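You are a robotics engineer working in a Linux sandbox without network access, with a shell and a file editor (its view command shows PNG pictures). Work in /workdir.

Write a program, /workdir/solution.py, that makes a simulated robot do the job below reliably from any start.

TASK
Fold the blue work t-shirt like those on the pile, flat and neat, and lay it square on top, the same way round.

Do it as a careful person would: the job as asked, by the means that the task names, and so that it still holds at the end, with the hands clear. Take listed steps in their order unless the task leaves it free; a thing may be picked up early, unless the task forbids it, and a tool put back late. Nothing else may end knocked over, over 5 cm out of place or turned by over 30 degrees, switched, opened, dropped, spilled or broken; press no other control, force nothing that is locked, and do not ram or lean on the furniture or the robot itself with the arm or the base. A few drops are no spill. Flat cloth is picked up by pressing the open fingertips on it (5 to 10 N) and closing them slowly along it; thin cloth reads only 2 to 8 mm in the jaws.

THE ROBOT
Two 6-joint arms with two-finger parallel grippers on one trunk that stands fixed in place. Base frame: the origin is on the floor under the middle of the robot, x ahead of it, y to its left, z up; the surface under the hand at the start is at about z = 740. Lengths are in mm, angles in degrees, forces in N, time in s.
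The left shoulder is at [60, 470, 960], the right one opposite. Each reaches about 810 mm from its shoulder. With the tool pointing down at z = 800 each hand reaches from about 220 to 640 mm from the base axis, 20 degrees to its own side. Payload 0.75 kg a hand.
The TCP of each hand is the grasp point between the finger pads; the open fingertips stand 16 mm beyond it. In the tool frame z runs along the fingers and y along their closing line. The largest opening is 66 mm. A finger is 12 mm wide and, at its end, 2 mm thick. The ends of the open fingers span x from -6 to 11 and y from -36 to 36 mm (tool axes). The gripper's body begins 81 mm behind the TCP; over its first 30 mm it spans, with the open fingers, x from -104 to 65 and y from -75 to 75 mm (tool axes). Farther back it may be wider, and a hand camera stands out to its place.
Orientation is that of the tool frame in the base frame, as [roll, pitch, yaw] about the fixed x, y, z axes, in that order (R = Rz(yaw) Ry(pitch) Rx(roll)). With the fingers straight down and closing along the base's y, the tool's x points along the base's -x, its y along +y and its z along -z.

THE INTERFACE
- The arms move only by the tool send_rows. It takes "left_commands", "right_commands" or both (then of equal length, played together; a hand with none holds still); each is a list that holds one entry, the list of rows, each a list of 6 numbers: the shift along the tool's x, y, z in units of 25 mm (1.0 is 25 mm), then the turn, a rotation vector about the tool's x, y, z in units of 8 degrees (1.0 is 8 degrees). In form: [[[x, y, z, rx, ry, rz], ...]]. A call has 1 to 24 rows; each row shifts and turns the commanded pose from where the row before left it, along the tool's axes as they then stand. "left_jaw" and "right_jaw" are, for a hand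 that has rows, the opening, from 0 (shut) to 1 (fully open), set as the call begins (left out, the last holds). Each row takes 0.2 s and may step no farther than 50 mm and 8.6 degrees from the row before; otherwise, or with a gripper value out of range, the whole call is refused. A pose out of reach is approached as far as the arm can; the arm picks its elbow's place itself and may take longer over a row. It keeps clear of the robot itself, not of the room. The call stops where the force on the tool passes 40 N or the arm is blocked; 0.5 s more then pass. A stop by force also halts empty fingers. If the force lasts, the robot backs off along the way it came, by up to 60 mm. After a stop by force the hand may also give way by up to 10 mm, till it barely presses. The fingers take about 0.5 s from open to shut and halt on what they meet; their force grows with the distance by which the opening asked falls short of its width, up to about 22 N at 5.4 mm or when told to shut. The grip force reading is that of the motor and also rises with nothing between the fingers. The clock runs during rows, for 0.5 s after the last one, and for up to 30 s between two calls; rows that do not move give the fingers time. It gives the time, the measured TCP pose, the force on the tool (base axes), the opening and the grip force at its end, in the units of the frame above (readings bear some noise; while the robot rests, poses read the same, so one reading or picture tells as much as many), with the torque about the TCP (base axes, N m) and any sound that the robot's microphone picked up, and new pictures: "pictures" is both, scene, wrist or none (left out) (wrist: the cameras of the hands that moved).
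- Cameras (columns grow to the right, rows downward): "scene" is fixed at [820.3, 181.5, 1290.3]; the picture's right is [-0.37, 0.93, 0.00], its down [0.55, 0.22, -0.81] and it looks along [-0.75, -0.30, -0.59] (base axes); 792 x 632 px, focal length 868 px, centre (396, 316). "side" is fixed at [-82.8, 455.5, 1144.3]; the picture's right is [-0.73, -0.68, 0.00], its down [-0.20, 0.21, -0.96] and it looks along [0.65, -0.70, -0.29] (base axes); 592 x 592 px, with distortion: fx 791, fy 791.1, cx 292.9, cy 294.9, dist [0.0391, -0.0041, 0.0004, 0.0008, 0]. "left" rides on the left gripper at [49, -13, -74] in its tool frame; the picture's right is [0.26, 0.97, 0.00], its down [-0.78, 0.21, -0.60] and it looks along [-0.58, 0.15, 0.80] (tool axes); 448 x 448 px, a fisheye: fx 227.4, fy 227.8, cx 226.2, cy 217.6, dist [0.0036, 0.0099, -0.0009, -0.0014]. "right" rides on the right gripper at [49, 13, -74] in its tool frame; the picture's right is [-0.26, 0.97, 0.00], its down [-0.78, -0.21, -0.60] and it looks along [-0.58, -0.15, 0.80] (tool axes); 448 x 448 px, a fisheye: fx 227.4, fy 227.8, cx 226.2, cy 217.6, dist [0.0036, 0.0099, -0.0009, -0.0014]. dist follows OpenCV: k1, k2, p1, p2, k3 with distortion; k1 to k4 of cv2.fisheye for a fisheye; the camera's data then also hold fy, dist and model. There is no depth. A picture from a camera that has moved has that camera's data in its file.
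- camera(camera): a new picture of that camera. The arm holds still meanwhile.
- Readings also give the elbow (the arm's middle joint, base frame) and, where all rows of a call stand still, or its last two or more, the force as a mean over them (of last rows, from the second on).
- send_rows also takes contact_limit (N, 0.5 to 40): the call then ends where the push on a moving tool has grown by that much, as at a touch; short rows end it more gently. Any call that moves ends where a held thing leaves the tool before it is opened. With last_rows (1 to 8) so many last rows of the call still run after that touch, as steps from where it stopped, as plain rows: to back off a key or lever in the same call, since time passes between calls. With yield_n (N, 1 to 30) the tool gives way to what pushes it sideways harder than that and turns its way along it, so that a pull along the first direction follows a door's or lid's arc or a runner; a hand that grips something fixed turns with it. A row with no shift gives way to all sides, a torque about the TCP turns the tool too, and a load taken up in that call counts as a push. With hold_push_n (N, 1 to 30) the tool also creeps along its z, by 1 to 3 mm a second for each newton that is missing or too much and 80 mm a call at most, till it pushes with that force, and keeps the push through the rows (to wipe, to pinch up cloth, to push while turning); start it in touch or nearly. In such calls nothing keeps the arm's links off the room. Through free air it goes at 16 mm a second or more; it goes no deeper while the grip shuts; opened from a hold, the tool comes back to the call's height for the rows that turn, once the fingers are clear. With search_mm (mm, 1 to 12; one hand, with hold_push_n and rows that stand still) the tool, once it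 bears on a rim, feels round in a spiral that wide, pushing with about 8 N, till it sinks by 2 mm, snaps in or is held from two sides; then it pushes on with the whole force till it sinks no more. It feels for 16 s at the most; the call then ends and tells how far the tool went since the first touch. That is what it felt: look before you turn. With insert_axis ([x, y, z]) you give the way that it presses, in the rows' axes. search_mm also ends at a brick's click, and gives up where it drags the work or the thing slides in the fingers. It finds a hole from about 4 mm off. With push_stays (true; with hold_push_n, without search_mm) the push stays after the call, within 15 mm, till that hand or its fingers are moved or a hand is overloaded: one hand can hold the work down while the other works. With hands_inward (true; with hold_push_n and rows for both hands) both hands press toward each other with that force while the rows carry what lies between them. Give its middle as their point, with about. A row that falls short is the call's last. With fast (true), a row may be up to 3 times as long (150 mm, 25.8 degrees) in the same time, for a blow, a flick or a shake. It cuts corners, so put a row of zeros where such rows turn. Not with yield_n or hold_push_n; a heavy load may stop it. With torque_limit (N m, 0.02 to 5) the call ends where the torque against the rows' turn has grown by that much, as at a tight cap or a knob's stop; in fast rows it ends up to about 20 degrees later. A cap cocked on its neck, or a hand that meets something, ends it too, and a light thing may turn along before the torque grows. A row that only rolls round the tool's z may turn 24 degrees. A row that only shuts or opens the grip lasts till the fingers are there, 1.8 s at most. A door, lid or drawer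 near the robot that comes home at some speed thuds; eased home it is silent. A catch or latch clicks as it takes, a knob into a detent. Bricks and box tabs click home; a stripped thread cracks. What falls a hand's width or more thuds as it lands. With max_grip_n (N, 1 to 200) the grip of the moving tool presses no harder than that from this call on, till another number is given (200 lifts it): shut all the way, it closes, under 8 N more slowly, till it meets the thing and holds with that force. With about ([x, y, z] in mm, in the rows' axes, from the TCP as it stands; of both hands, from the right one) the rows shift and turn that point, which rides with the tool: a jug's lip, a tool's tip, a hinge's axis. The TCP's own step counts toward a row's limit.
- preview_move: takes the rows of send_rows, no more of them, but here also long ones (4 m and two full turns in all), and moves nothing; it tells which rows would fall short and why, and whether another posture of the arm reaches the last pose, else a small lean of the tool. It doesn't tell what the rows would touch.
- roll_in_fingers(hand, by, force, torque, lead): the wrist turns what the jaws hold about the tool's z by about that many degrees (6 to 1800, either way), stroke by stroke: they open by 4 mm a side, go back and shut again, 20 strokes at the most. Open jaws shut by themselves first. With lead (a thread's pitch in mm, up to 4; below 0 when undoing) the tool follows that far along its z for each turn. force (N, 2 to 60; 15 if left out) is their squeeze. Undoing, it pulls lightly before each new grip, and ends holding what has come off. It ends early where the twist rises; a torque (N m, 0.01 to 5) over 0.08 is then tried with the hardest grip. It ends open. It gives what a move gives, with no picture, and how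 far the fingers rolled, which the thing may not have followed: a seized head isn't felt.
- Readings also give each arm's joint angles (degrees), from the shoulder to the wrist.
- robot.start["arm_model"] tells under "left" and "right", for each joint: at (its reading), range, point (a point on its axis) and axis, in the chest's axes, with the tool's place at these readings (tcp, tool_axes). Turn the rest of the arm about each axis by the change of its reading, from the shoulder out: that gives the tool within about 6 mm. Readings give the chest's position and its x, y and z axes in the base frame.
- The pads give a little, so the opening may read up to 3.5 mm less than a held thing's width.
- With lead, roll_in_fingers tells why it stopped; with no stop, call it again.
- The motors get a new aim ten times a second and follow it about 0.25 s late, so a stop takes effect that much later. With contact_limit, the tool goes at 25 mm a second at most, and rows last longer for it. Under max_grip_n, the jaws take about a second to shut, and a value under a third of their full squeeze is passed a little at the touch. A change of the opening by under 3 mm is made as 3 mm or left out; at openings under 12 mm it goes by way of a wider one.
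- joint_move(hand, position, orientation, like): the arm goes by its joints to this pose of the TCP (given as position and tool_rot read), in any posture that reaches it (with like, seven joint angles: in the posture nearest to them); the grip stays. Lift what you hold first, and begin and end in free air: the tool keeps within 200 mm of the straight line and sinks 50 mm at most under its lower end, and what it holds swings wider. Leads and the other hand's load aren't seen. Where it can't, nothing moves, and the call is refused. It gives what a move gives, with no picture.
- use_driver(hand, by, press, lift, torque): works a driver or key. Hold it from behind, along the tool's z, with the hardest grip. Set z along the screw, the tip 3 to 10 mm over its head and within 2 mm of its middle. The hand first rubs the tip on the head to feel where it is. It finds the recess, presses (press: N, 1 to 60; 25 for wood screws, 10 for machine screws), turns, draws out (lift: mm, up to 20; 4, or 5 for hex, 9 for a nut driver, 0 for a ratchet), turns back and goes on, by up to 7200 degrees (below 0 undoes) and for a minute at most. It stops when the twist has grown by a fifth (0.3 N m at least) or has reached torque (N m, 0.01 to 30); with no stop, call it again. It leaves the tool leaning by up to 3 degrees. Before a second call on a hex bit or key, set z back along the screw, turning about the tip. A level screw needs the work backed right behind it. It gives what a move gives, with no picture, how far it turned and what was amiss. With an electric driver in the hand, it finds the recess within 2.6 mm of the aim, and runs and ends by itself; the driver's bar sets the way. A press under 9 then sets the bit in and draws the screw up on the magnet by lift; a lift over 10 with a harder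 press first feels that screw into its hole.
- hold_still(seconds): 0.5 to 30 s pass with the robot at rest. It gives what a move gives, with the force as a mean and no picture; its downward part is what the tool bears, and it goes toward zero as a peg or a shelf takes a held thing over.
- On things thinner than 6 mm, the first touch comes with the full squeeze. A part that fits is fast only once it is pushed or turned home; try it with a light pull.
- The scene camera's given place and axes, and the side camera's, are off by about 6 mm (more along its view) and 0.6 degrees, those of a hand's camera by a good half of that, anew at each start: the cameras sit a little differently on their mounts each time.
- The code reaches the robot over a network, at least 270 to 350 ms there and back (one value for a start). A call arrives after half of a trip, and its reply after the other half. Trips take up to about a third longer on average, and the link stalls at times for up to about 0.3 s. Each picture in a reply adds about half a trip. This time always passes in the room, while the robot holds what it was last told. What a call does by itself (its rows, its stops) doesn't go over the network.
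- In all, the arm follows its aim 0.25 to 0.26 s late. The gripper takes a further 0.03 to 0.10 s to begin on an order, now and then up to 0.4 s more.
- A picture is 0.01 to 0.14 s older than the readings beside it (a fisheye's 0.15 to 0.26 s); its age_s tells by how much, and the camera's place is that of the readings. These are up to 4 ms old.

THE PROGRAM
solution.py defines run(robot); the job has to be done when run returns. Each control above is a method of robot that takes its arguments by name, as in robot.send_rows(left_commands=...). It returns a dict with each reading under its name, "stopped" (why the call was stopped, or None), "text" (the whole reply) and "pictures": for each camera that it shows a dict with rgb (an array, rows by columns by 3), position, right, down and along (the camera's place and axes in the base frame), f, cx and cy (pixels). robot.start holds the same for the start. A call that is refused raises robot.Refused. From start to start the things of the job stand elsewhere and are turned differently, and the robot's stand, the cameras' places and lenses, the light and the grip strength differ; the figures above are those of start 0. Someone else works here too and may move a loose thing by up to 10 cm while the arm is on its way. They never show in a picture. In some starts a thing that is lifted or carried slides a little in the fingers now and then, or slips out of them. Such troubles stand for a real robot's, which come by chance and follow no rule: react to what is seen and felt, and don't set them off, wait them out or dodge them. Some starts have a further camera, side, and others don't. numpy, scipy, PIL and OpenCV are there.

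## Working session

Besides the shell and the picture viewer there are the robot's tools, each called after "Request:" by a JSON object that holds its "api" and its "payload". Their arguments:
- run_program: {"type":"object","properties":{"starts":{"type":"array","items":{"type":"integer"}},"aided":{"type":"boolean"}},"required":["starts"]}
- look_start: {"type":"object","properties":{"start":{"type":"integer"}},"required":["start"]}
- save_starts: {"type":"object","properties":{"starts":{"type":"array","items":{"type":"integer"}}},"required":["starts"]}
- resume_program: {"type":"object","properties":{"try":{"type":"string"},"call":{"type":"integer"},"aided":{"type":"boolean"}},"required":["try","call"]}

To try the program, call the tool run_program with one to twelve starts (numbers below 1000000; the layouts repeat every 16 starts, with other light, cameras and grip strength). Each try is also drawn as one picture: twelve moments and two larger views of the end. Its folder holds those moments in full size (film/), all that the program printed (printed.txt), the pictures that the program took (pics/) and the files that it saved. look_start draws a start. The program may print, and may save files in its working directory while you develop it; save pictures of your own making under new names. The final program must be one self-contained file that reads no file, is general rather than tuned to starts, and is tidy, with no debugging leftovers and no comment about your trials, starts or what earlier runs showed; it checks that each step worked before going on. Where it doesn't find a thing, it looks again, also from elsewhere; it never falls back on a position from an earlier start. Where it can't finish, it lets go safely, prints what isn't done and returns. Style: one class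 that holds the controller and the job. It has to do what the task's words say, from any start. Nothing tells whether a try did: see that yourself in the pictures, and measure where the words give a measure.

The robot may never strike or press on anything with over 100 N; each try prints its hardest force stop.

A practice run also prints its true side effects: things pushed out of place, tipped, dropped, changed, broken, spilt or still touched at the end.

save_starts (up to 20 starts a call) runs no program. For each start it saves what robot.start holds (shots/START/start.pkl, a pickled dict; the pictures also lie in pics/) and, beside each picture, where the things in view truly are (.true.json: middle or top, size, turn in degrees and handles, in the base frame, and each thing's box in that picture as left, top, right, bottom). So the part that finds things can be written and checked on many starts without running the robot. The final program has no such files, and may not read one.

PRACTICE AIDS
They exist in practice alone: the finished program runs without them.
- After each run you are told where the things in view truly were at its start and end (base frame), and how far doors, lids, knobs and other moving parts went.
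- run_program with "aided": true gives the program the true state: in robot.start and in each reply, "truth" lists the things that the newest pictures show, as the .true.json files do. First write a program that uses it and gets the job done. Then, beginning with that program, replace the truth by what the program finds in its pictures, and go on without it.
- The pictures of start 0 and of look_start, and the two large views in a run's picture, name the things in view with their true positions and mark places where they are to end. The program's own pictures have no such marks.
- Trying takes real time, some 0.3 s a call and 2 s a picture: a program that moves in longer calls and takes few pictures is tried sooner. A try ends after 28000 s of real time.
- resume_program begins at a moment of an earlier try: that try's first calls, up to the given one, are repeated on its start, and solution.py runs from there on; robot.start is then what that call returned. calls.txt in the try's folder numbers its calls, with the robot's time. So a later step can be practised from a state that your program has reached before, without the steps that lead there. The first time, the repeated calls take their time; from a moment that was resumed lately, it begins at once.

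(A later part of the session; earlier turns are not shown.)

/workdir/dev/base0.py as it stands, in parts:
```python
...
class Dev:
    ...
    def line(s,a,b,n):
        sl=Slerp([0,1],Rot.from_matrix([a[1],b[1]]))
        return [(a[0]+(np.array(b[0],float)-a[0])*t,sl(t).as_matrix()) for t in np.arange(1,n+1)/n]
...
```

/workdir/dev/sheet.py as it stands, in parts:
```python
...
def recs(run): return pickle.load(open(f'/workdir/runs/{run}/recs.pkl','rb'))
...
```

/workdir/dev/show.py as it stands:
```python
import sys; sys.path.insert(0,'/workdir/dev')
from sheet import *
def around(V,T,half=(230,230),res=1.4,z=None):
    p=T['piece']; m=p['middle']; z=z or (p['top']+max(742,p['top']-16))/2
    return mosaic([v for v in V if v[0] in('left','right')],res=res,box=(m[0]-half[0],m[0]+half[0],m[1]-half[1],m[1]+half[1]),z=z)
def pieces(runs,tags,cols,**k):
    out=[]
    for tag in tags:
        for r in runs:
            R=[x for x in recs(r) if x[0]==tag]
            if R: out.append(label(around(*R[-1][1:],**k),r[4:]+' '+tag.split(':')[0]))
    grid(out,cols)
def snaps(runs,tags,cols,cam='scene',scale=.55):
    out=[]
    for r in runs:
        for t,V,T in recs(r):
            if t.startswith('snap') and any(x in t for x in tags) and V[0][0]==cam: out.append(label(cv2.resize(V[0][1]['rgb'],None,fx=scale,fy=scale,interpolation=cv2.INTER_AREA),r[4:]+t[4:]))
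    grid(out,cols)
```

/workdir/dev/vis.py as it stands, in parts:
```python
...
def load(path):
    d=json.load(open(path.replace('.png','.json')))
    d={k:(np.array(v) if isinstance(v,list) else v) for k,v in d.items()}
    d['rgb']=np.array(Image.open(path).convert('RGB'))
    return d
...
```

```bash
cd /workdir && cat > /tmp/l.py <<'EOF'
import sys,ast,numpy as np
np.set_printoptions(precision=0,suppress=True,linewidth=200)
for run in sys.argv[2:]:
    print('==',run)
    for l in open(f'/workdir/runs/{sys.argv[1]}_start{run}/log.txt',errors='ignore'):
        if not l.startswith('LAY'): continue
        _,name,n=l.split()[:3]; T=ast.literal_eval(l[l.index('{'):])
        c=np.array(T['upper']['centre'][:2]); a=np.radians(T['upper']['yaw']+90); R=np.array([[np.cos(a),np.sin(a)],[np.sin(a),-np.cos(a)]])
        f=lambda p:R@(np.array(p[:2])-c)
        C=sorted((f(p) for p in T['shirt']['corners']),key=lambda q:np.arctan2(q[1],q[0]))
        print(f"  {n} {name:9s}",*C,'hem',*[f(p) for p in T['shirt']['own_corners'][:2]],'neck',f(T['shirt']['neck']),int(T['shirt']['top_z']),'pile',c,T['upper']['yaw'],int(T['upper']['t']))
EOF
python3 /tmp/l.py 027 13 12 8 4 10 6 0 7 9 5 11 14; grep -h -B3 -A3 "force\b.*\(stop\|passed\)\|TEXT" runs/027_start{6,0}/log.txt | grep -v "^STATE\|^TRUTH" | cut -c1-330 | head -50
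```

```text
== 13
  0 base      [-172. -130.] [ 157. -116.] [147. 143.] [-174.  108.] hem [123. -46.] [109.  48.] neck [165.  -0.] 832 pile [410. -30.] -89.0 178
  1 x42       [-173. -129.] [ 140. -130.] [141. 154.] [-195.   96.] hem [123. -43.] [102.  54.] neck [157.   2.] 828 pile [410. -29.] -89.0 192
  2 z30       [-174. -130.] [ 140. -125.] [121. 160.] [-207.   96.] hem [118. -35.] [77. 43.] neck [150.   8.] 826 pile [410. -28.] -89.0 205
  3 both      [-174. -130.] [ 140. -129.] [127. 151.] [-204.  109.] hem [114. -28.] [71. 46.] neck [155.   7.] 825 pile [410. -28.] -89.0 218
  4 both_d0   [-174. -128.] [ 139. -133.] [133. 146.] [-171.  146.] hem [ 96. -18.] [59. 35.] neck [154.   8.] 831 pile [410. -27.] -89.0 231
  5 both_d35  [-180. -119.] [ 139. -137.] [140. 136.] [-181.  145.] hem [ 80. -11.] [32. 22.] neck [159.   8.] 827 pile [410. -26.] -89.0 244
  6 x60       [-185. -128.] [ 139. -139.] [148. 123.] [-243.  131.] hem [-158.   83.] [-87. -15.] neck [123.   7.] 833 pile [410. -25.] -89.0 257
  7 arc       [-184. -123.] [ 140. -140.] [130. 151.] [-236.  109.] hem [-173.   49.] [-112.  -35.] neck [156.   9.] 835 pile [410. -25.] -89.0 270
== 12
  0 x42       [-183. -120.] [ 144. -125.] [147. 151.] [-165.  121.] hem [122. -45.] [108.  60.] neck [168.   4.] 833 pile [417. -35.] -89.0 215
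  1 z30       [-181. -118.] [ 142. -123.] [127. 158.] [-192.  107.] hem [117. -38.] [94. 59.] neck [160.  14.] 834 pile [417. -34.] -89.0 229
  2 both      [-180. -116.] [ 146. -121.] [137. 157.] [-192.  126.] hem [119. -34.] [86. 51.] neck [164.  12.] 831 pile [417. -33.] -89.0 243
  3 both_d0   [-182. -116.] [ 146. -123.] [137. 153.] [-197.  120.] hem [118. -33.] [83. 61.] neck [165.   8.] 834 pile [417. -33.] -89.0 257
  4 both_d35  [-184. -112.] [ 144. -123.] [135. 157.] [-200.  129.] hem [ 94. -21.] [44. 37.] neck [165.  13.] 833 pile [417. -32.] -89.0 271
  5 x60       [-184. -113.] [ 143. -131.] [137. 153.] [-183.  147.] hem [ 94. -22.] [15. -8.] neck [165.   7.] 824 pile [417. -31.] -89.0 285
  6 arc       [-194. -106.] [ 144. -130.] [132. 157.] [-243.  130.] hem [-209.   62.] [-164.  -54.] neck [162.  12.] 833 pile [417. -31.] -89.0 299
  7 sag       [-196. -107.] [ 144. -132.] [133. 155.] [-242.  143.] hem [-220.   75.] [-187.  -37.] neck [161.  11.] 833 pile [417. -31.] -89.0 314
== 8
  0 z30       [-170. -125.] [ 141. -127.] [119. 153.] [-205.   89.] hem [131. -57.] [86. 24.] neck [151.   9.] 825 pile [423. -36.] -89.0 199
  1 both      [-172. -123.] [ 143. -127.] [132. 153.] [-193.  122.] hem [134. -55.] [85. 36.] neck [157.   8.] 824 pile [423. -33.] -89.0 212
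  2 both_d0   [-172. -123.] [ 141. -129.] [133. 155.] [-211.  103.] hem [130. -46.] [88. 70.] neck [156.  10.] 823 pile [423. -32.] -89.0 226
  3 both_d35  [-172. -124.] [ 141. -129.] [126. 151.] [-209.  110.] hem [126. -36.] [79. 52.] neck [157.  10.] 825 pile [423. -31.] -89.0 239
  4 x60       [-171. -126.] [ 143. -129.] [130. 149.] [-189.  120.] hem [126. -33.] [70. 20.] neck [156.   8.] 831 pile [423. -31.] -89.0 252
  5 arc       [-175. -125.] [ 145. -124.] [134. 132.] [-209.  132.] hem [105. -26.] [ 12. -18.] neck [154.  14.] 827 pile [423. -30.] -89.0 265
  6 sag       [-174. -124.] [ 143. -123.] [116. 158.] [-191.  160.] hem [102. -21.] [ -9. -21.] neck [151.  18.] 822 pile [424. -29.] -89.0 279
  7 base      [-173. -124.] [ 144. -128.] [137. 144.] [-200.  133.] hem [ 97. -12.] [  1. -33.] neck [156.  16.] 822 pile [424. -28.] -89.0 292
== 4
  0 both      [-177. -126.] [ 147. -141.] [135. 144.] [-183.  105.] hem [128. -37.] [107.  28.] neck [162.  -0.] 834 pile [413. -40.] -89.0 208
  1 both_d0   [-177. -126.] [ 148. -137.] [139. 125.] [-185.  106.] hem [127. -33.] [90. 29.] neck [160.   5.] 828 pile [413. -40.] -89.0 222
  2 both_d35  [-179. -125.] [ 145. -141.] [130. 136.] [-203.   95.] hem [122. -25.] [90. 39.] neck [160.   4.] 826 pile [414. -39.] -89.0 235
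  3 x60       [-178. -124.] [ 145. -140.] [137. 131.] [-189.  107.] hem [113. -21.] [85. 20.] neck [160.   4.] 831 pile [414. -38.] -89.0 249
  4 arc       [-178. -125.] [ 147. -138.] [124. 143.] [-203.  105.] hem [ 93. -19.] [46. 15.] neck [161.   5.] 832 pile [414. -38.] -89.0 262
  5 sag       [-177. -126.] [ 148. -139.] [124. 142.] [-207.  102.] hem [88. -9.] [32. 14.] neck [161.   4.] 835 pile [414. -37.] -89.0 275
  6 base      [-178. -125.] [ 147. -140.] [138. 137.] [-241.  110.] hem [-189.   41.] [-83. -28.] neck [167.   2.] 837 pile [414. -37.] -89.0 289
  7 x42       [-180. -125.] [ 147. -136.] [138. 140.] [-240.  115.] hem [-198.   39.] [-111.  -40.] neck [164.   5.] 837 pile [414. -36.] -89.0 302
== 10
  0 both_d0   [-179. -125.] [ 139. -126.] [141. 139.] [-184.  108.] hem [129. -54.] [95. 43.] neck [146.   5.] 829 pile [413. -40.] -91.0 188
  1 both_d35  [-177. -125.] [ 139. -124.] [144. 145.] [-192.   98.] hem [128. -50.] [88. 19.] neck [161.   5.] 824 pile [413. -39.] -91.0 201
  2 x60       [-174. -126.] [ 142. -122.] [148. 141.] [-193.  104.] hem [130. -43.] [89. 16.] neck [164.   7.] 823 pile [413. -38.] -90.0 215
  3 arc       [-176. -125.] [ 142. -124.] [139. 145.] [-196.   99.] hem [127. -35.] [81. 18.] neck [159.  10.] 823 pile [413. -37.] -90.0 228
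  4 sag       [-176. -126.] [ 142. -126.] [135. 151.] [-195.  103.] hem [117. -34.] [76. 18.] neck [160.   5.] 832 pile [413. -37.] -90.0 241
  5 base      [-177. -126.] [ 141. -126.] [143. 145.] [-204.  108.] hem [103. -28.] [ 33. -18.] neck [162.   7.] 831 pile [414. -36.] -90.0 254
  6 x42       [-179. -124.] [ 149. -115.] [142. 141.] [-204.  115.] hem [101. -24.] [ 27. -17.] neck [160.   7.] 828 pile [414. -36.] -90.0 268
  7 z30       [-178. -124.] [ 142. -124.] [124. 143.] [-198.  122.] hem [35. 53.] [  7. -18.] neck [148.  12.] 840 pile [414. -35.] -90.0 281
== 6
  0 both_d35  [-175. -124.] [ 144. -130.] [128. 146.] [-194.   97.] hem [130. -47.] [73. 53.] neck [156.  11.] 834 pile [414. -37.] -88.0 206
  1 x60       [-175. -122.] [ 142. -131.] [127. 151.] [-196.  110.] hem [133. -45.] [95. 38.] neck [161.  10.] 826 pile [414. -36.] -88.0 220
  2 arc       [-173. -121.] [ 143. -136.] [124. 152.] [-213.  106.] hem [130. -33.] [83. 33.] neck [158.   9.] 822 pile [414. -35.] -88.0 233
  3 sag       [-181. -115.] [ 145. -133.] [119. 141.] [-240.  131.] hem [-126.   51.] [-89. -37.] neck [155.   9.] 843 pile [414. -35.] -88.0 246
  4 base      [-181. -118.] [ 145. -133.] [131. 128.] [-251.  102.] hem [-149.   30.] [-107.  -65.] neck [159.   9.] 836 pile [414. -34.] -88.0 259
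  5 x42       [-183. -113.] [ 142. -131.] [128. 143.] [-240.  119.] hem [-173.   43.] [-131.  -61.] neck [159.  10.] 837 pile [414. -31.] -89.0 272
  6 z30       [-190. -108.] [ 134. -135.] [159.  95.] [-253.  102.] hem [-197.   42.] [-145.  -62.] neck [151.  14.] 834 pile [414. -30.] -89.0 285
  7 both      [-189.  -98.] [ 135. -134.] [111. 150.] [-250.  118.] hem [-192.   57.] [-172.  -61.] neck [149.  17.] 833 pile [413. -26.] -90.0 298
== 0
  0 x60       [-173. -129.] [ 151. -135.] [130. 148.] [-200.   95.] hem [129. -55.] [78. 14.] neck [163.   8.] 831 pile [409. -37.] -89.0 210
  1 arc       [-177. -125.] [ 149. -134.] [119. 141.] [-194.  111.] hem [130. -56.] [73. 18.] neck [162.  11.] 825 pile [409. -36.] -89.0 224
  2 sag       [-170. -127.] [ 149. -128.] [106. 162.] [-186.  119.] hem [130. -46.] [72. 12.] neck [160.  17.] 826 pile [409. -35.] -89.0 238
  3 base      [-171. -127.] [ 149. -130.] [122. 156.] [-194.   89.] hem [131. -42.] [85. 15.] neck [168.  14.] 826 pile [409. -34.] -89.0 252
  4 x42       [-172. -126.] [ 151. -135.] [124. 155.] [-203.   96.] hem [130. -38.] [80. 20.] neck [169.   8.] 829 pile [409. -34.] -89.0 266
  5 z30       [-175. -126.] [ 151. -128.] [101. 159.] [-236.  113.] hem [-98.  78.] [-77. -49.] neck [159.  16.] 838 pile [409. -33.] -89.0 280
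  6 both      [-175. -124.] [ 154. -130.] [113. 149.] [-242.  110.] hem [-108.   84.] [-112.  -59.] neck [162.  14.] 833 pile [409. -32.] -89.0 294
  7 both_d0   [-177. -123.] [ 153. -127.] [111. 149.] [-249.  112.] hem [-106.   84.] [-123.  -60.] neck [162.  15.] 835 pile [409. -32.] -89.0 308
== 7
  0 arc       [-180. -124.] [ 139. -121.] [120. 151.] [-199.  113.] hem [132. -39.] [85. 31.] neck [149.  10.] 824 pile [412. -39.] -90.0 201
  1 sag       [-178. -127.] [ 136. -126.] [111. 162.] [-204.  122.] hem [136. -37.] [81. 40.] neck [150.  12.] 832 pile [412. -38.] -89.0 215
  2 base      [-177. -124.] [ 139. -128.] [123. 146.] [-205.  113.] hem [132. -34.] [93. 40.] neck [156.  11.] 823 pile [412. -37.] -89.0 228
  3 x42       [-176. -125.] [ 138. -128.] [121. 153.] [-203.  110.] hem [131. -25.] [89. 39.] neck [156.  10.] 827 pile [412. -37.] -89.0 242
  4 z30       [-178. -124.] [ 138. -125.] [110. 149.] [-213.  122.] hem [ 70. -29.] [24. -1.] neck [149.  16.] 827 pile [412. -36.] -89.0 255
  5 both      [-178. -125.] [ 140. -122.] [109. 151.] [-221.  121.] hem [90. -1.] [14. 18.] neck [149.  16.] 827 pile [412. -36.] -89.0 269
  6 both_d0   [-178. -126.] [ 141. -122.] [111. 153.] [-231.  139.] hem [-179.   54.] [-113.  -42.] neck [151.  16.] 832 pile [412. -35.] -89.0 282
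  7 both_d35  [-176. -127.] [ 139. -120.] [107. 141.] [-225.  148.] hem [-198.   40.] [-147.  -46.] neck [149.  17.] 832 pile [412. -35.] -89.0 296
== 9
  0 sag       [-176. -124.] [ 155. -112.] [129. 139.] [-201.   99.] hem [124. -44.] [80. 46.] neck [156.   7.] 832 pile [426. -37.] -90.0 216
  1 base      [-179. -113.] [ 146. -120.] [139. 146.] [-200.   96.] hem [126. -36.] [102.  40.] neck [163.   8.] 820 pile [426. -31.] -90.0 230
  2 x42       [-177. -106.] [ 146. -119.] [142. 154.] [-198.  104.] hem [133. -29.] [97. 45.] neck [166.  15.] 822 pile [426. -23.] -90.0 244
  3 z30       [-174. -105.] [ 146. -112.] [118. 160.] [-200.  127.] hem [118. -14.] [52. 17.] neck [156.  27.] 833 pile [426. -22.] -90.0 258
  4 both      [-177.  -99.] [ 146. -112.] [121. 164.] [-196.  151.] hem [98. 19.] [16.  7.] neck [160.  22.] 827 pile [425. -17.] -91.0 272
  5 both_d0   [-178.  -94.] [ 148. -109.] [135. 162.] [-214.  156.] hem [-201.   64.] [-99. -22.] neck [164.  27.] 834 pile [425. -12.] -91.0 285
  6 both_d35  [-179.  -86.] [ 141. -111.] [134. 163.] [-219.  163.] hem [-197.   73.] [-117.  -22.] neck [163.  29.] 829 pile [424.  -8.] -92.0 299
  7 x60       [-192.  -66.] [ 141. -108.] [148. 163.] [-236.  167.] hem [-204.   95.] [-148.  -11.] neck [167.  28.] 827 pile [423.  -1.] -94.0 313
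== 5
  0 base      [-174. -123.] [ 143. -135.] [133. 154.] [-199.   91.] hem [129. -63.] [93. 21.] neck [159.  -4.] 833 pile [427. -43.] -89.0 217
  1 x42       [-173. -125.] [ 139. -136.] [138. 144.] [-198.  100.] hem [129. -57.] [89. 20.] neck [160.  -3.] 828 pile [427. -42.] -89.0 231
  2 z30       [-172. -125.] [ 139. -129.] [110. 155.] [-199.  108.] hem [128. -48.] [62. 17.] neck [150.  12.] 833 pile [428. -39.] -88.0 244
  3 both      [-173. -125.] [ 143. -130.] [121. 153.] [-193.  121.] hem [129. -40.] [56. 19.] neck [153.  10.] 831 pile [428. -38.] -88.0 258
  4 both_d0   [-176. -125.] [ 136. -130.] [113. 152.] [-249.  115.] hem [-179.   38.] [-77. -42.] neck [143.  10.] 834 pile [428. -38.] -88.0 272
  5 both_d35  [-175. -125.] [ 133. -135.] [117. 144.] [-257.  125.] hem [-169.   58.] [-121.  -48.] neck [150.  14.] 830 pile [428. -37.] -88.0 286
  6 x60       [-187. -111.] [ 134. -134.] [123. 143.] [-254.  130.] hem [-181.   74.] [-159.  -46.] neck [151.  13.] 837 pile [428. -36.] -88.0 300
  7 arc       [-176. -123.] [ 142. -127.] [109. 155.] [-264.  116.] hem [-167.   52.] [-177.  -57.] neck [146.  17.] 828 pile [428. -36.] -88.0 314
== 11
  0 x42       [-172. -115.] [ 145. -127.] [148. 147.] [-174.  111.] hem [124. -59.] [116.  36.] neck [168.   4.] 827 pile [412. -31.] -90.0 215
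  1 z30       [-171. -101.] [ 145. -121.] [130. 156.] [-175.  131.] hem [130. -49.] [100.  41.] neck [160.  25.] 839 pile [410. -20.] -91.0 228
  2 both      [-172.  -88.] [ 144. -113.] [150. 154.] [-162.  157.] hem [136. -38.] [94. 32.] neck [167.  30.] 828 pile [409.  -9.] -92.0 242
  3 both_d0   [-173.  -77.] [ 144. -105.] [145. 171.] [-151.  176.] hem [136. -21.] [85. 41.] neck [169.  39.] 826 pile [409.   1.] -92.0 255
  4 both_d35  [-174.  -63.] [142. -96.] [150. 178.] [-146.  192.] hem [136.  -2.] [80. 52.] neck [173.  48.] 818 pile [410.  11.] -93.0 268
  5 x60       [-173.  -56.] [144. -90.] [146. 194.] [-150.  198.] hem [130.  22.] [58. 58.] neck [174.  53.] 818 pile [410.  17.] -93.0 283
  6 arc       [-173.  -51.] [136. -95.] [141. 187.] [-233.  175.] hem [-70. 177.] [-137.    5.] neck [156.  45.] 821 pile [410.  21.] -94.0 296
  7 sag       [-173.  -44.] [133. -82.] [142. 207.] [-221.  197.] hem [-50. 182.] [-145.   20.] neck [164.  65.] 818 pile [411.  28.] -94.0 310
== 14
  0 z30       [-174. -129.] [ 141. -128.] [110. 150.] [-204.   97.] hem [131. -55.] [67. 18.] neck [147.  19.] 834 pile [415. -39.] -89.0 198
  1 both      [-175. -126.] [ 143. -128.] [121. 147.] [-197.  116.] hem [133. -50.] [64. 13.] neck [153.  16.] 824 pile [415. -38.] -89.0 212
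  2 both_d0   [-175. -122.] [ 143. -127.] [114. 160.] [-206.  109.] hem [129. -43.] [64. 30.] neck [154.  18.] 826 pile [415. -35.] -89.0 225
  3 both_d35  [-174. -122.] [ 141. -128.] [121. 160.] [-212.  109.] hem [117. -30.] [61. 33.] neck [155.  17.] 822 pile [415. -34.] -89.0 238
  4 x60       [-176. -116.] [ 144. -127.] [127. 149.] [-215.  106.] hem [79. 49.] [53. 21.] neck [149.  12.] 825 pile [414. -30.] -90.0 252
  5 arc       [-175. -118.] [ 146. -127.] [124. 148.] [-235.  124.] hem [-126.   46.] [-76. -40.] neck [155.  15.] 839 pile [414. -30.] -90.0 266
  6 sag       [-174. -117.] [ 142. -120.] [115. 161.] [-240.  116.] hem [-123.   74.] [-131.  -45.] neck [152.  19.] 834 pile [415. -29.] -90.0 279
  7 base      [-175. -117.] [ 144. -124.] [133. 159.] [-256.  113.] hem [-122.   61.] [-171.  -48.] neck [157.  15.] 831 pile [415. -29.] -90.0 293
fold_sides/release       #110 t=301.7 l tip=[500.9 107.8 847.3] err=[ -5.    0.8 -17.5] lean=24 F=[ 1.9 -1.5 -4.1] w=19.5 g=0.0 q=[ 37.  76. -21.  51.  54.] 
fold_sides/release       #110 t=301.7 r tip=[251.   86.4 836.8] err=[  3.6  -7.5 -25.7] lean=25 F=[ 0.3  1.6 -4.3] w=19.8 g=0.1 q=[ 53.  48. -26.  76.  79.] 
fold_sides               #111 t=304.5 l tip=[ 378.7  380.2 1072.4] err=[-1.3  0.2 -7.6] lean=1 F=[ 5.4 -1.2  0.3] w=19.5 g=0.0 q=[-5. 90.  0. 95. 18.] 
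   TEXT stops so far: 1, the hardest at 42 N | stopped in row 9 (right hand): the force on the tool passed its limit at 42 N (the readings are from after the stop); the commanded pose is now the measured one
pat_flat                 #113 t=312.8 r tip=[ 301.5 -140.7  796.1] err=[0. 0. 0.] lean=14 F=[-1.8 -2.8 10.8] w=66.0 g=0.0 q=[ 19. 118.  -1.  29. -39.] stopped in row 9 (right hand): the force on the tool passed its limit at 42 N (the readings are from after the stop); the commanded pose is now the measured one
   TEXT stops so far: 1, the hardest at 42 N
check_fold/look          #114 t=315.7 r tip=[ 343.   -93.9 1123.6] err=[ 0.4  0.1 -2.4] lean=10 F=[-5.9 -8.4 -8.4] w=66.0 g=0.0 q=[ 20.  47.   0. 102. -15.] 
   TEXT stops so far: 1, the hardest at 42 N
check_fold/look          #115 t=318.9 r tip=[ 343.2  -93.1 1123.7] err=[ 0.7  0.9 -2.4] lean=10 F=[1.9 2.8 3.9] w=66.0 g=0.0 q=[ 20.  47.   0. 102.  50.] 
FOUND check_fold:folded shirt mark=[377.  -28.3] top=791.0 ang=2.8 tri=-0.8 low=-190 high=208 sides=[-136.3  138.8] L=397 W=275 mid=[386.  -29.2] cpu=0.4
--
fold_sides/release       #122 t=312.0 l tip=[506.  109.5 842.1] err=[ -2.8   1.7 -14.1] lean=24 F=[ 0.4 -0.2 -4.8] w=19.5 g=0.1 q=[ 37.  76. -21.  51.  41.] 
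fold_sides/release       #122 t=312.0 r tip=[257.   93.7 835.5] err=[  4.9  -4.7 -19.5] lean=25 F=[ 0.3  1.3 -4.4] w=19.8 g=0.0 q=[ 56.  43. -28.  78.  82.] 
fold_sides               #123 t=314.9 l tip=[ 380.4  377.9 1075.2] err=[ 0.4 -2.1 -4.8] lean=1 F=[ 1.7 -0.1 -2.9] w=19.5 g=0.0 q=[-4. 88. -2. 99. 13.] 
   TEXT stops so far: 1, the hardest at 40 N | stopped in row 10 (right hand): the force on the tool passed its limit at 40 N (the readings are from after the stop); the commanded pose is now the measured one
pat_flat                 #125 t=323.5 r tip=[ 301.7 -131.2  796.1] err=[0. 0. 0.] lean=15 F=[-2.  -3.4  9.1] w=66.0 g=0.1 q=[ 19. 117.  -4.  28. -34.] stopped in row 10 (right hand): the force on the tool passed its limit at 40 N (the readings are from after the stop); the commanded pose is now the measured one
   TEXT stops so far: 1, the hardest at 40 N
check_fold/look          #126 t=326.4 r tip=[ 344.9  -93.7 1123.9] err=[-0.4 -1.3 -2.2] lean=10 F=[-6.5 -8.3 -6.4] w=66.0 g=0.0 q=[ 20.  46.  -3. 103. -12.] 
   TEXT stops so far: 1, the hardest at 40 N
check_fold/look          #127 t=329.6 r tip=[ 344.8  -91.5 1124.2] err=[-0.5  0.9 -1.9] lean=10 F=[-0.4 -0.8 -1. ] w=66.0 g=0.0 q=[ 21.  46.  -2. 104.  53.] 
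FOUND check_fold:folded shirt mark=[381.6 -17.1] top=784.9 ang=-2.2 tri=-2.3 low=-175 high=215 sides=[-140.5  156.9] L=390 W=297 mid=[401.2 -26.1] cpu=0.3
```

```bash
cd /workdir && cat > /tmp/s.py <<'EOF'
import sys,pickle,cv2,numpy as np
rows=[]
for k in sys.argv[2:]:
    R=pickle.load(open(f'/workdir/runs/{sys.argv[1]}_start{k}/recs.pkl','rb'))
    ims=[]
    for tag,V,T in [r for r in R if r[0].startswith(('turn','lay'))][:4]:
        c=V[0][1]; P=np.array([400,-40,830.])-c['position']; u=c['cx']+c['f']*(P@c['right'])/(P@c['along']); v=c['cy']+c['f']*(P@c['down'])/(P@c['along'])
        im=cv2.getRectSubPix(c['rgb'][...,::-1].copy(),(480,440),(u,v-20)); im=np.clip((im.astype(float)-40)*1.35,0,255).astype('u1')
        cv2.putText(im,f'{k} {tag}',(5,18),0,.6,(0,0,255),2); ims.append(im)
    rows.append(np.hstack(ims))
cv2.imwrite('/workdir/tmp/o.jpg',np.vstack(rows))
EOF
python3 /tmp/s.py 027 12 0 7 5
```

```text
(no output)
```

View /workdir/tmp/o.jpg

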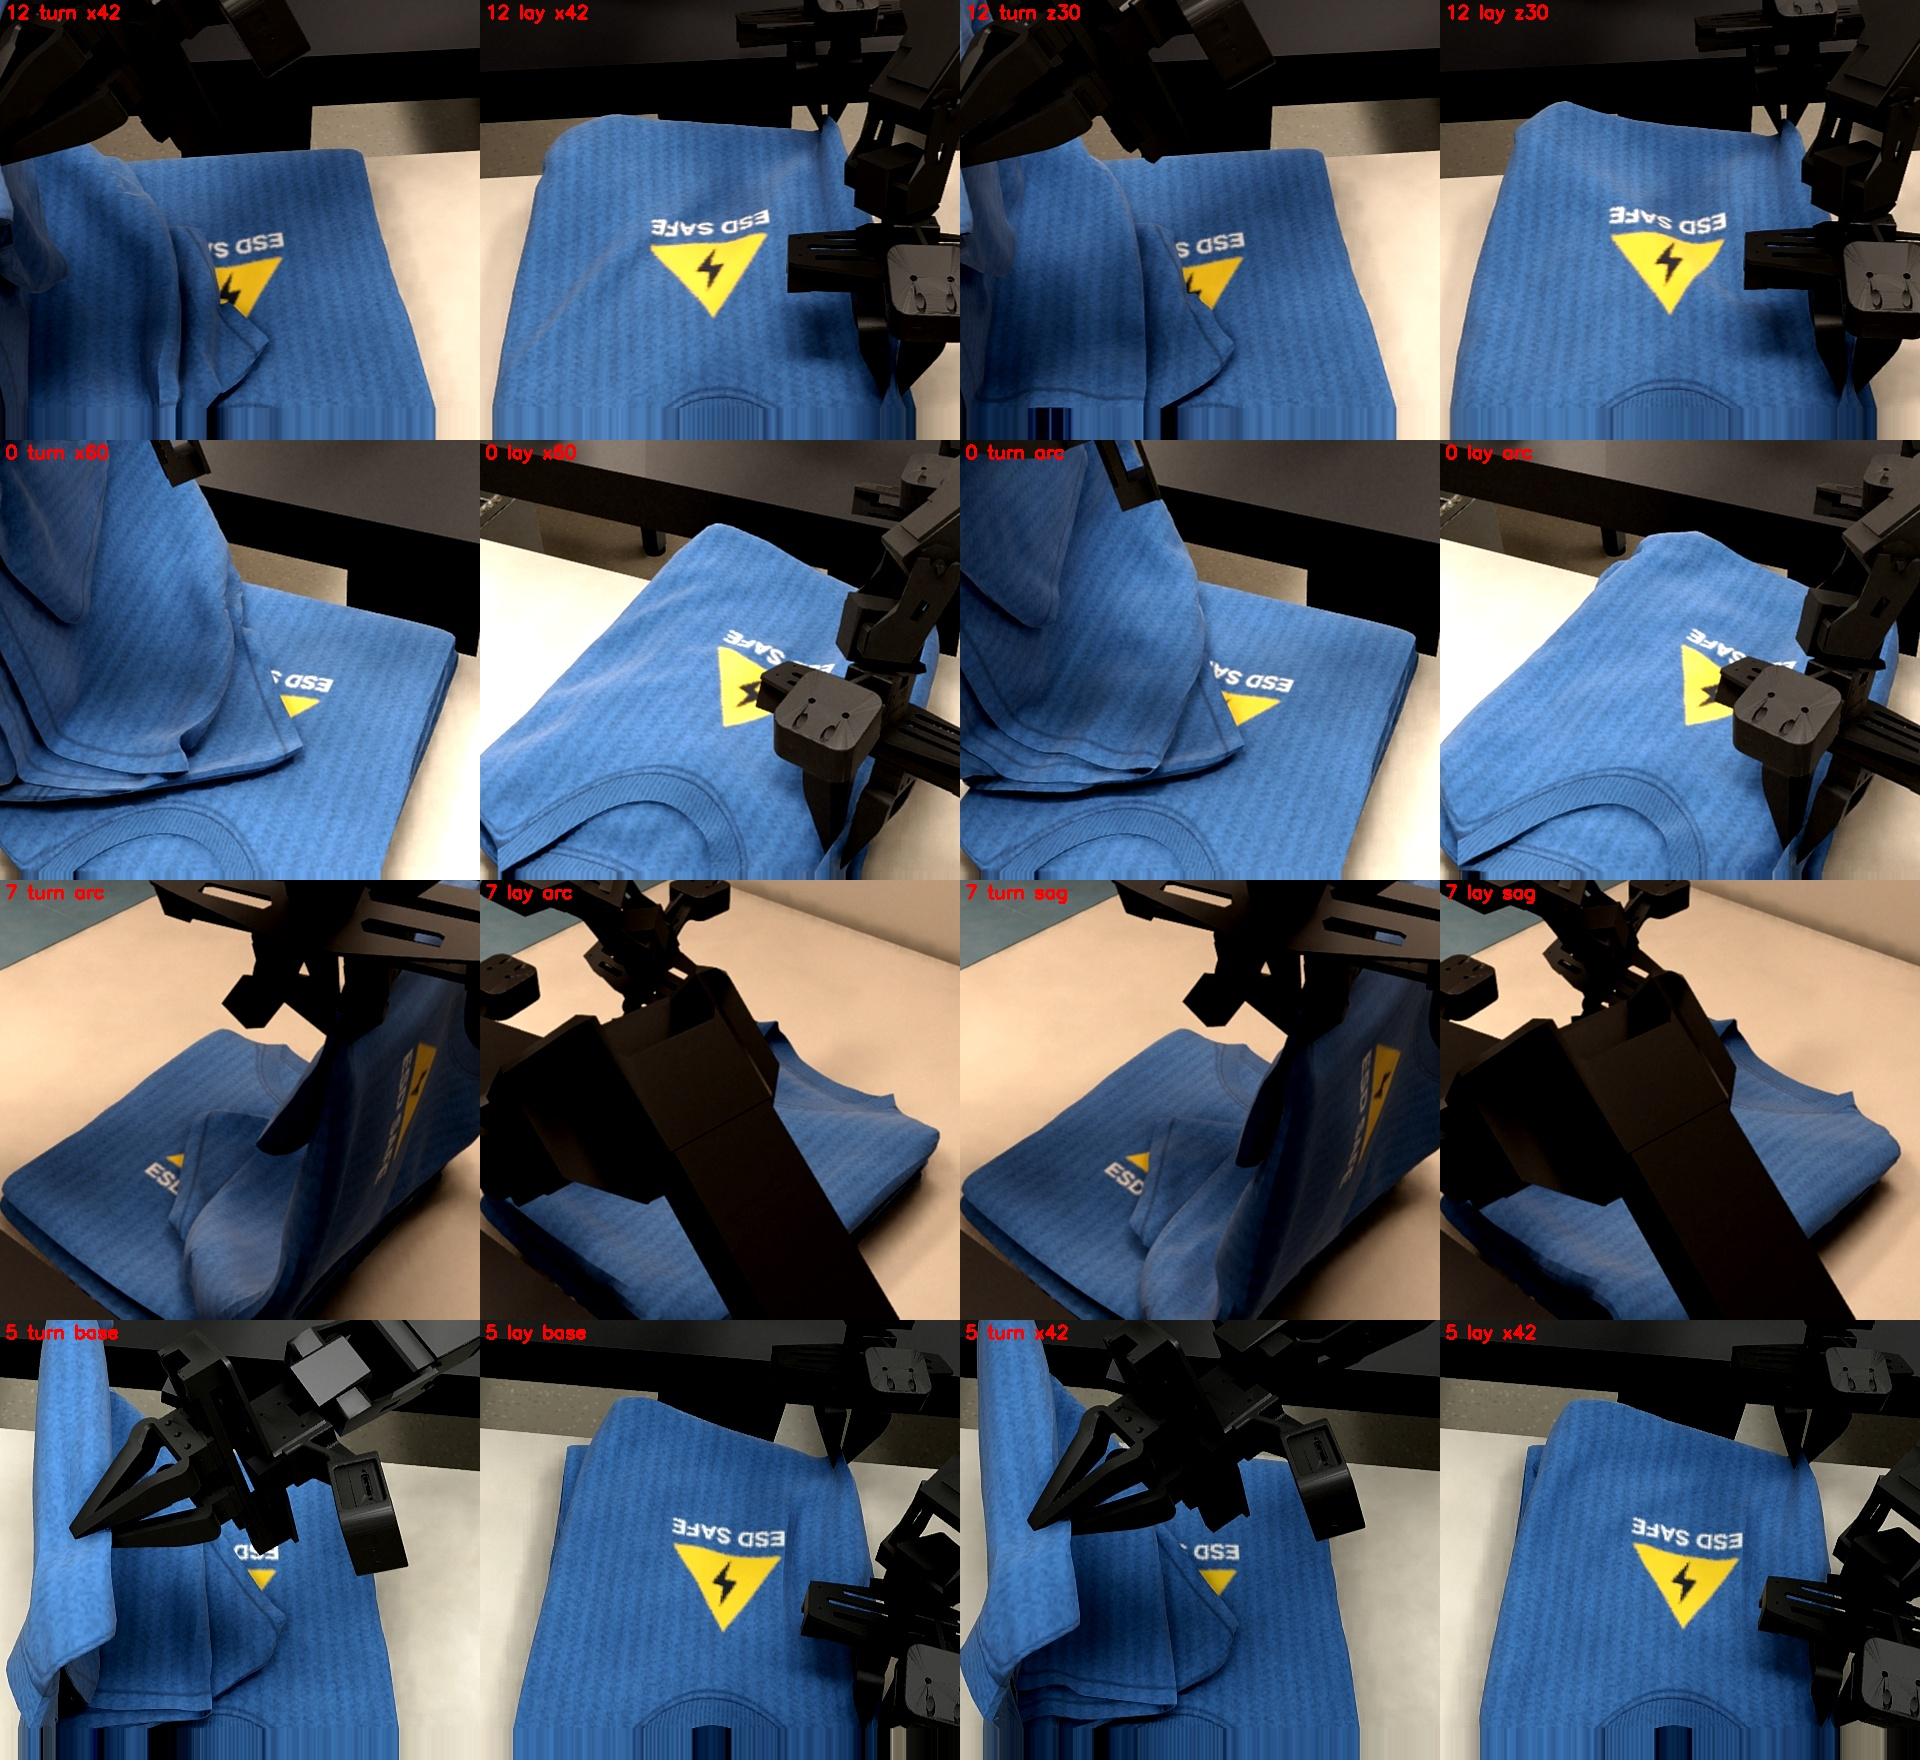

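```bash
cd /workdir && cat > /tmp/s2.py <<'EOF'
import sys,pickle,cv2,numpy as np
ims=[]
for k in sys.argv[2:]:
    R=pickle.load(open(f'/workdir/runs/{sys.argv[1]}_start{k}/recs.pkl','rb'))
    for tag,V,T in [r for r in R if r[0].startswith('turn')][:4]:
        c=V[0][1]; cen=np.array(T['upper']['centre'][:2])
        up,right=np.meshgrid(np.arange(230,-230,-1.),np.arange(-200,260,1.),indexing='ij')
        P=np.dstack([cen[0]+up,cen[1]-right,np.full(up.shape,783.)])-c['position']
        u=c['cx']+c['f']*(P@c['right'])/(P@c['along']); v=c['cy']+c['f']*(P@c['down'])/(P@c['along'])
        im=cv2.remap(c['rgb'][...,::-1].copy(),u.astype('f4'),v.astype('f4'),cv2.INTER_CUBIC); im=np.clip((im.astype(float)-25)*1.8,0,255).astype('u1')
        for r in (-143,0,50,143): cv2.line(im,(200+r,0),(200+r,460),(0,0,255),1)
        for r in (-180,0): cv2.line(im,(0,230-r),(460,230-r),(0,0,255),1)
        cv2.putText(im,f'{k} {tag}',(5,18),0,.6,(0,0,255),2); ims.append(im)
cv2.imwrite('/workdir/tmp/o.jpg',np.vstack([np.hstack(ims[i:i+4]) for i in range(0,len(ims),4)]))
EOF
python3 /tmp/s2.py 027 7 12 0
```

```text
(no output)
```

View /workdir/tmp/o.jpg

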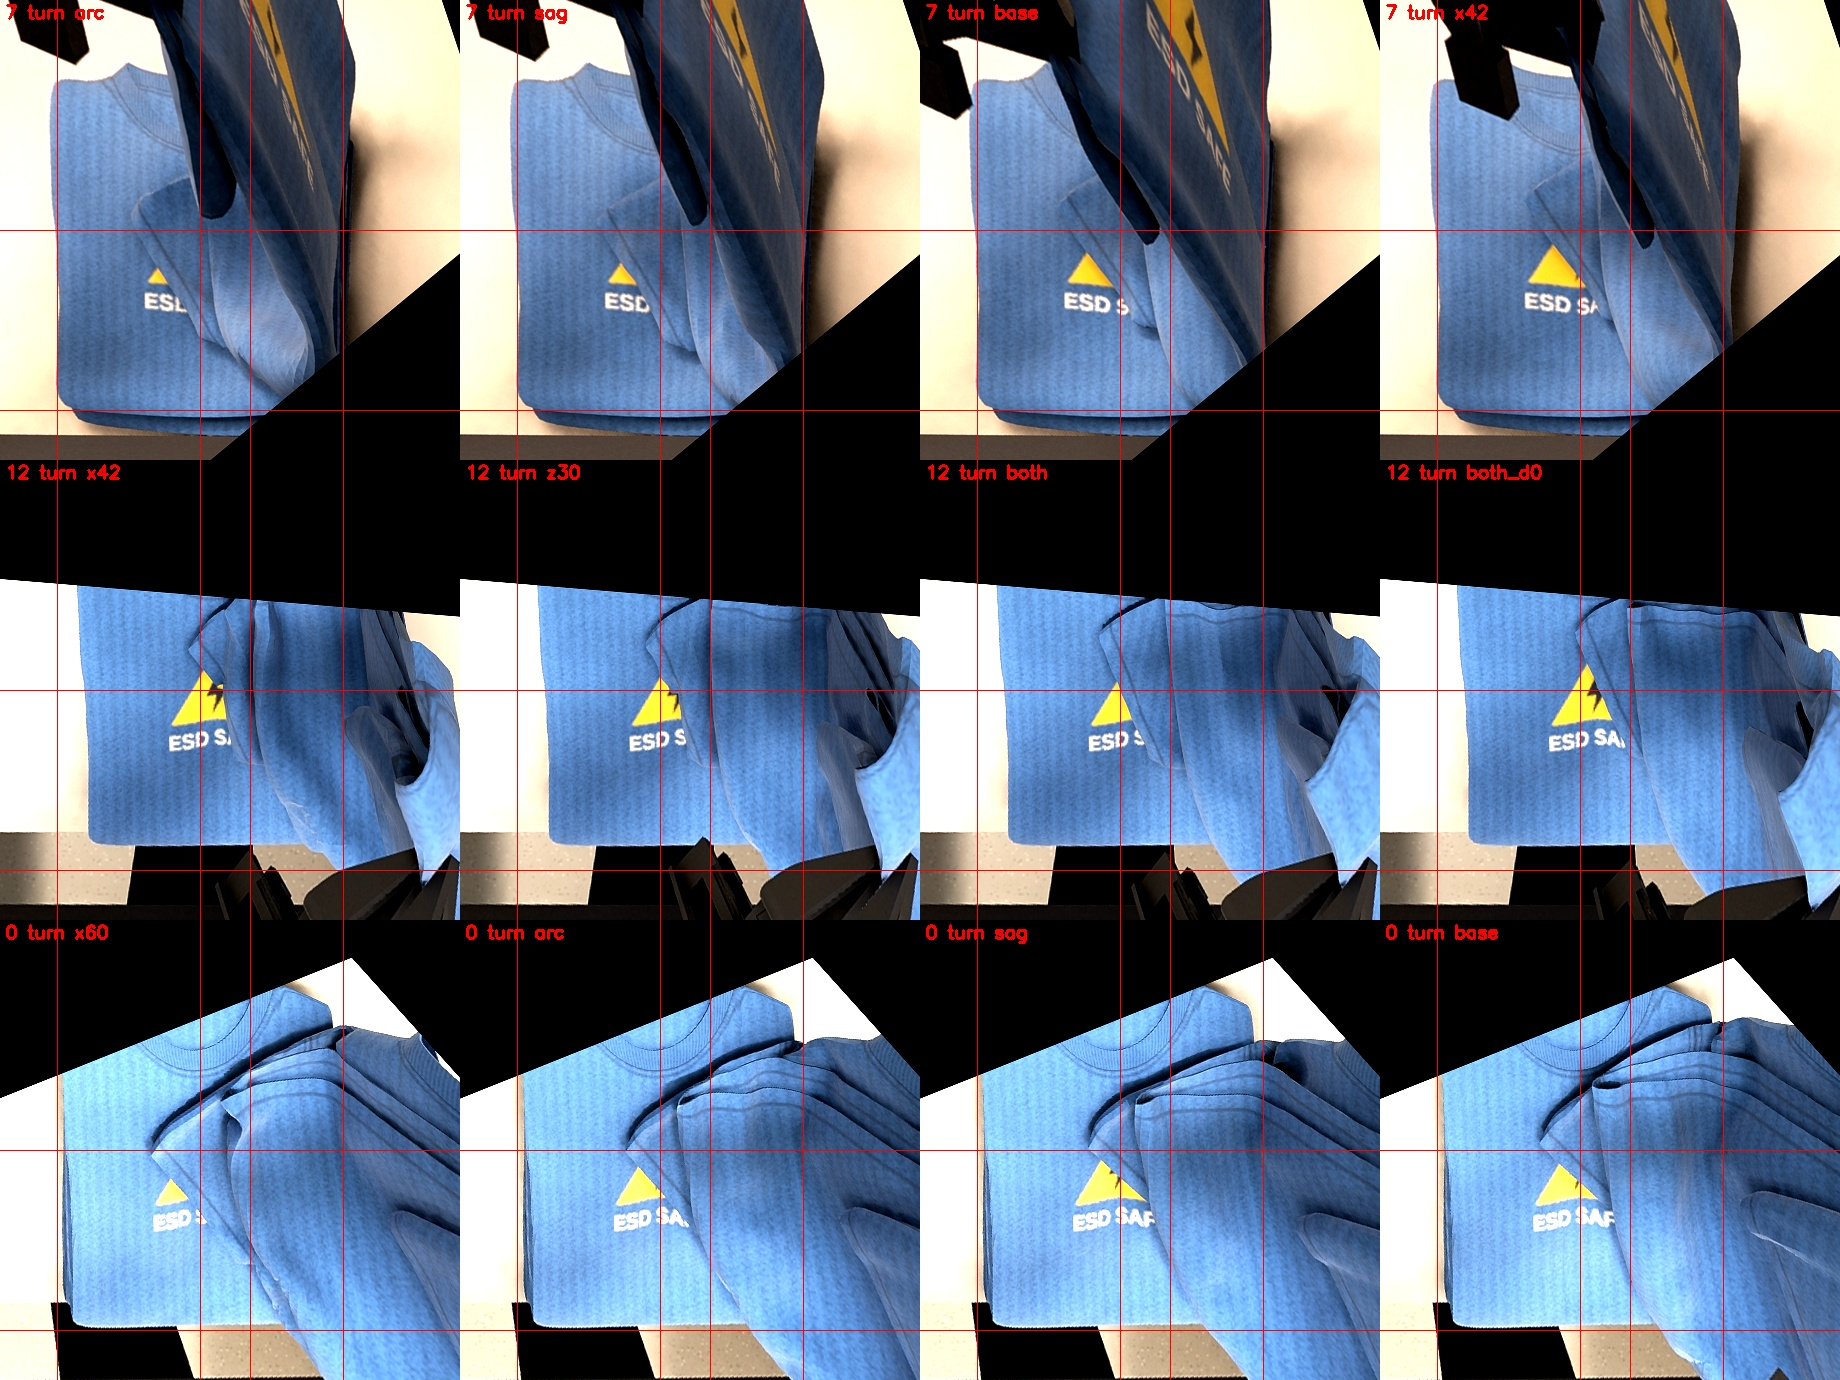

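```bash
cd /workdir && cat /tmp/h.py; python3 /tmp/h.py 027 13 12 8 4 10 6 0 7 9 5 11 14; for k in 13 12 8 4 10 6 0 7 9 5 11 14; do echo "== $k"; grep "FOUND fold_across" runs/027_start$k/log.txt | cut -c1-150; grep "take_by_side/pinch\|fold_sides/pinch" runs/027_start$k/log.txt | grep " g=2\| g=3" | cut -c1-190; done
```

```text
import sys; sys.path.insert(0,'/workdir/dev')
from show import *
out=[]
for k in sys.argv[2:]:
    R=[x for x in recs(f'{sys.argv[1]}_start{k}') if x[0] in (':shirt','fold_across:shirt')]
    if not R: continue
    t,V,T=R[-1]; p=T['piece']; m=p['middle']
    im=mosaic([v for v in V if v[0] in('left','right')],res=1.3,box=(m[0]-420,m[0]+420,m[1]-420,m[1]+420),z=748)
    c=im.shape[0]/2; im=cv2.warpAffine(im,cv2.getRotationMatrix2D((c,c),-p['angle'],1),im.shape[:2][::-1])
    out.append(label(im[int(c-180):int(c+180),int(c-262):int(c+272)].copy(),f"{k} ang {p['angle']:.0f} top {T['shirt']['top_z']:.0f} L {p['length']:.0f}"))
grid(out,3)
== 13
FOUND fold_across:shirt mark=[502.9 173.7] top=745.6 ang=119.2 tri=117.9 low=-154 high=209 sides=[-283.3  263.7] L=363 W=547 mid=[480.8 193.1] cpu=0.6
take_by_side/pinch       #32 t=80.3 r tip=[439.9 -10.  742.9] err=[ 2.9  8.3 12.3] lean=26 F=[0.7 1.4 6.5] w=6.8 g=25.7 q=[ 60.  54.  25.  59. -85.] 
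take_by_side/pinch       #32 t=80.3 l tip=[325.2 209.  746.6] err=[ 4.  -4.1  6.9] lean=24 F=[-0.9  2.  10.3] w=6.6 g=24.8 q=[ 40.  94. -11.  72. 167.] 
fold_sides/pinch         #65 t=161.5 r tip=[312.5 145.7 744.1] err=[ 3.2  8.7 12.3] lean=26 F=[1.  2.7 5.9] w=6.4 g=28.4 q=[ 65.  42.  14.  48. -37.] 
== 12
FOUND fold_across:shirt mark=[495.4 172.3] top=744.0 ang=119.8 tri=119.2 low=-162 high=211 sides=[-264.9  253.6] L=373 W=518 mid=[478.5 190.4] cpu=0.7
take_by_side/pinch       #45 t=112.8 r tip=[441.3 -20.5 745.2] err=[ 5.4  4.1 11. ] lean=25 F=[-5.3 -4.5  7.1] w=6.7 g=22.5 q=[ 58.  56.  31.  63. -95.] 
take_by_side/pinch       #45 t=112.8 l tip=[314.8 203.9 745.7] err=[ 3.6 -6.   7.6] lean=24 F=[-3.6  2.3 13.9] w=5.9 g=26.3 q=[ 38.  97.  -9.  68. 164.] 
fold_sides/pinch         #78 t=196.7 r tip=[313.6 146.7 743.9] err=[4.1 4.  6.6] lean=26 F=[-1.9 -4.5  6.1] w=7.0 g=23.4 q=[ 67.  39.  19.  54. -45.] 
== 8
FOUND fold_across:shirt mark=[500.8 170.5] top=745.6 ang=118.8 tri=119.5 low=-154 high=207 sides=[-284.   259.6] L=361 W=544 mid=[477.2 188. ] cpu=0.7
== 4
FOUND fold_across:shirt mark=[503.2 167.9] top=745.7 ang=118.8 tri=117.6 low=-152 high=209 sides=[-276.9  244.6] L=362 W=522 mid=[475.3 185.1] cpu=0.6
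take_by_side/pinch       #45 t=108.2 r tip=[438.5 -15.3 747.3] err=[ 3.8  5.  10.7] lean=25 F=[-6.1 -6.3  7.1] w=6.5 g=29.4 q=[ 58.  57.  23.  63. -90.] 
take_by_side/pinch       #45 t=108.2 l tip=[325.8 204.5 743. ] err=[ 4.9 -3.   6.7] lean=24 F=[-1.   1.2 10.4] w=6.1 g=24.4 q=[ 40.  93. -11.  72. 167.] 
fold_sides/pinch         #77 t=190.9 r tip=[312.8 142.5 746.2] err=[4.6 4.5 8.8] lean=27 F=[-0.2 -2.4  6.8] w=7.9 g=24.7 q=[ 64.  46.  14.  51. -44.] 
== 10
FOUND fold_across:shirt mark=[497.8 171.6] top=745.6 ang=118.8 tri=118.8 low=-158 high=205 sides=[-279.5  261.5] L=363 W=541 mid=[478.6 187.8] cpu=0.6
take_by_side/pinch       #45 t=105.6 r tip=[437.3 -14.9 744.2] err=[ 4.2  6.4 10.1] lean=26 F=[-1.6  0.3  7.5] w=6.7 g=24.4 q=[ 58.  56.  29.  63. -92.] 
take_by_side/pinch       #45 t=105.6 l tip=[321.4 200.5 743.9] err=[ 4.  -5.4  8.1] lean=24 F=[-0.2  0.4 11.8] w=7.0 g=25.9 q=[ 40.  94.  -9.  69. 166.] 
fold_sides/pinch         #71 t=170.2 r tip=[311.  144.  745.6] err=[4.8 4.6 9.3] lean=25 F=[ -6.3 -11.9   6.8] w=6.2 g=26.4 q=[ 65.  42.  16.  54. -42.] 
== 6
FOUND fold_across:shirt mark=[503.6 167.6] top=745.2 ang=118.8 tri=117.9 low=-148 high=210 sides=[-288.   251.8] L=358 W=540 mid=[472.8 186. ] cpu=0.7
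== 0
FOUND fold_across:shirt mark=[495.8 169.1] top=744.9 ang=118.4 tri=118.9 low=-157 high=210 sides=[-272.2  254.6] L=367 W=527 mid=[475.5 188.3] cpu=0.7
== 7
FOUND fold_across:shirt mark=[507.4 165.9] top=745.4 ang=117.0 tri=118.3 low=-144 high=211 sides=[-270.1  259.1] L=355 W=529 mid=[487.4 193.1] cpu=0.6
== 9
FOUND fold_across:shirt mark=[500.5 168.1] top=746.0 ang=119.8 tri=119.1 low=-152 high=210 sides=[-277.5  260.5] L=362 W=538 mid=[478.9 188.8] cpu=0.6
fold_sides/pinch         #74 t=198.4 r tip=[316.3 143.3 745.1] err=[7.4 2.7 5.9] lean=25 F=[4.7 8.2 7.6] w=7.2 g=21.7 q=[ 66.  42.  16.  52. -43.] 
== 5
FOUND fold_across:shirt mark=[497.9 169.2] top=745.4 ang=118.6 tri=119.6 low=-155 high=213 sides=[-283.1  260.3] L=367 W=543 mid=[473.9 189.3] cpu=0.7
== 11
FOUND fold_across:shirt mark=[498.1 162.9] top=748.2 ang=118.4 tri=119.8 low=-156 high=209 sides=[-271.2  267.8] L=365 W=539 mid=[484.1 185.2] cpu=0.7
take_by_side/pinch       #45 t=113.8 r tip=[437.9 -21.8 745.7] err=[4.5 4.1 8. ] lean=25 F=[-4.7 -3.9  7. ] w=5.7 g=29.7 q=[ 58.  56.  23.  60. -90.] 
take_by_side/pinch       #45 t=113.8 l tip=[315.8 185.5 746.2] err=[ 4.3 -4.   9.2] lean=24 F=[-1.4  2.1 10.5] w=6.8 g=23.6 q=[ 41.  92. -12.  68. 167.] 
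fold_sides/pinch         #77 t=196.9 r tip=[315.4 143.4 746.2] err=[5.6 3.5 5.9] lean=27 F=[0.9 0.4 4.7] w=6.8 g=23.1 q=[ 65.  44.  14.  47. -41.] 
== 14
FOUND fold_across:shirt mark=[500.9 170.8] top=745.7 ang=117.2 tri=118.9 low=-155 high=208 sides=[-279.5  254.4] L=363 W=534 mid=[477.7 188.7] cpu=0.7
take_by_side/pinch       #45 t=112.7 r tip=[439.2  -8.2 744.7] err=[ 6.4  4.3 11.3] lean=25 F=[-7.6 -6.7  8.2] w=5.5 g=27.8 q=[ 60.  52.  29.  63. -90.] 
take_by_side/pinch       #45 t=112.7 l tip=[322.2 196.6 746.5] err=[ 3.5 -5.3  6.6] lean=24 F=[-2.6  3.  10.6] w=5.5 g=28.5 q=[ 40.  93.  -4.  72. 163.] 
fold_sides/pinch         #72 t=180.7 r tip=[315.4 143.8 744. ] err=[6.8 2.7 6.8] lean=25 F=[ 0.3 -1.5  5.8] w=5.5 g=31.7 q=[ 66.  41.  17.  52. -41.] 
```

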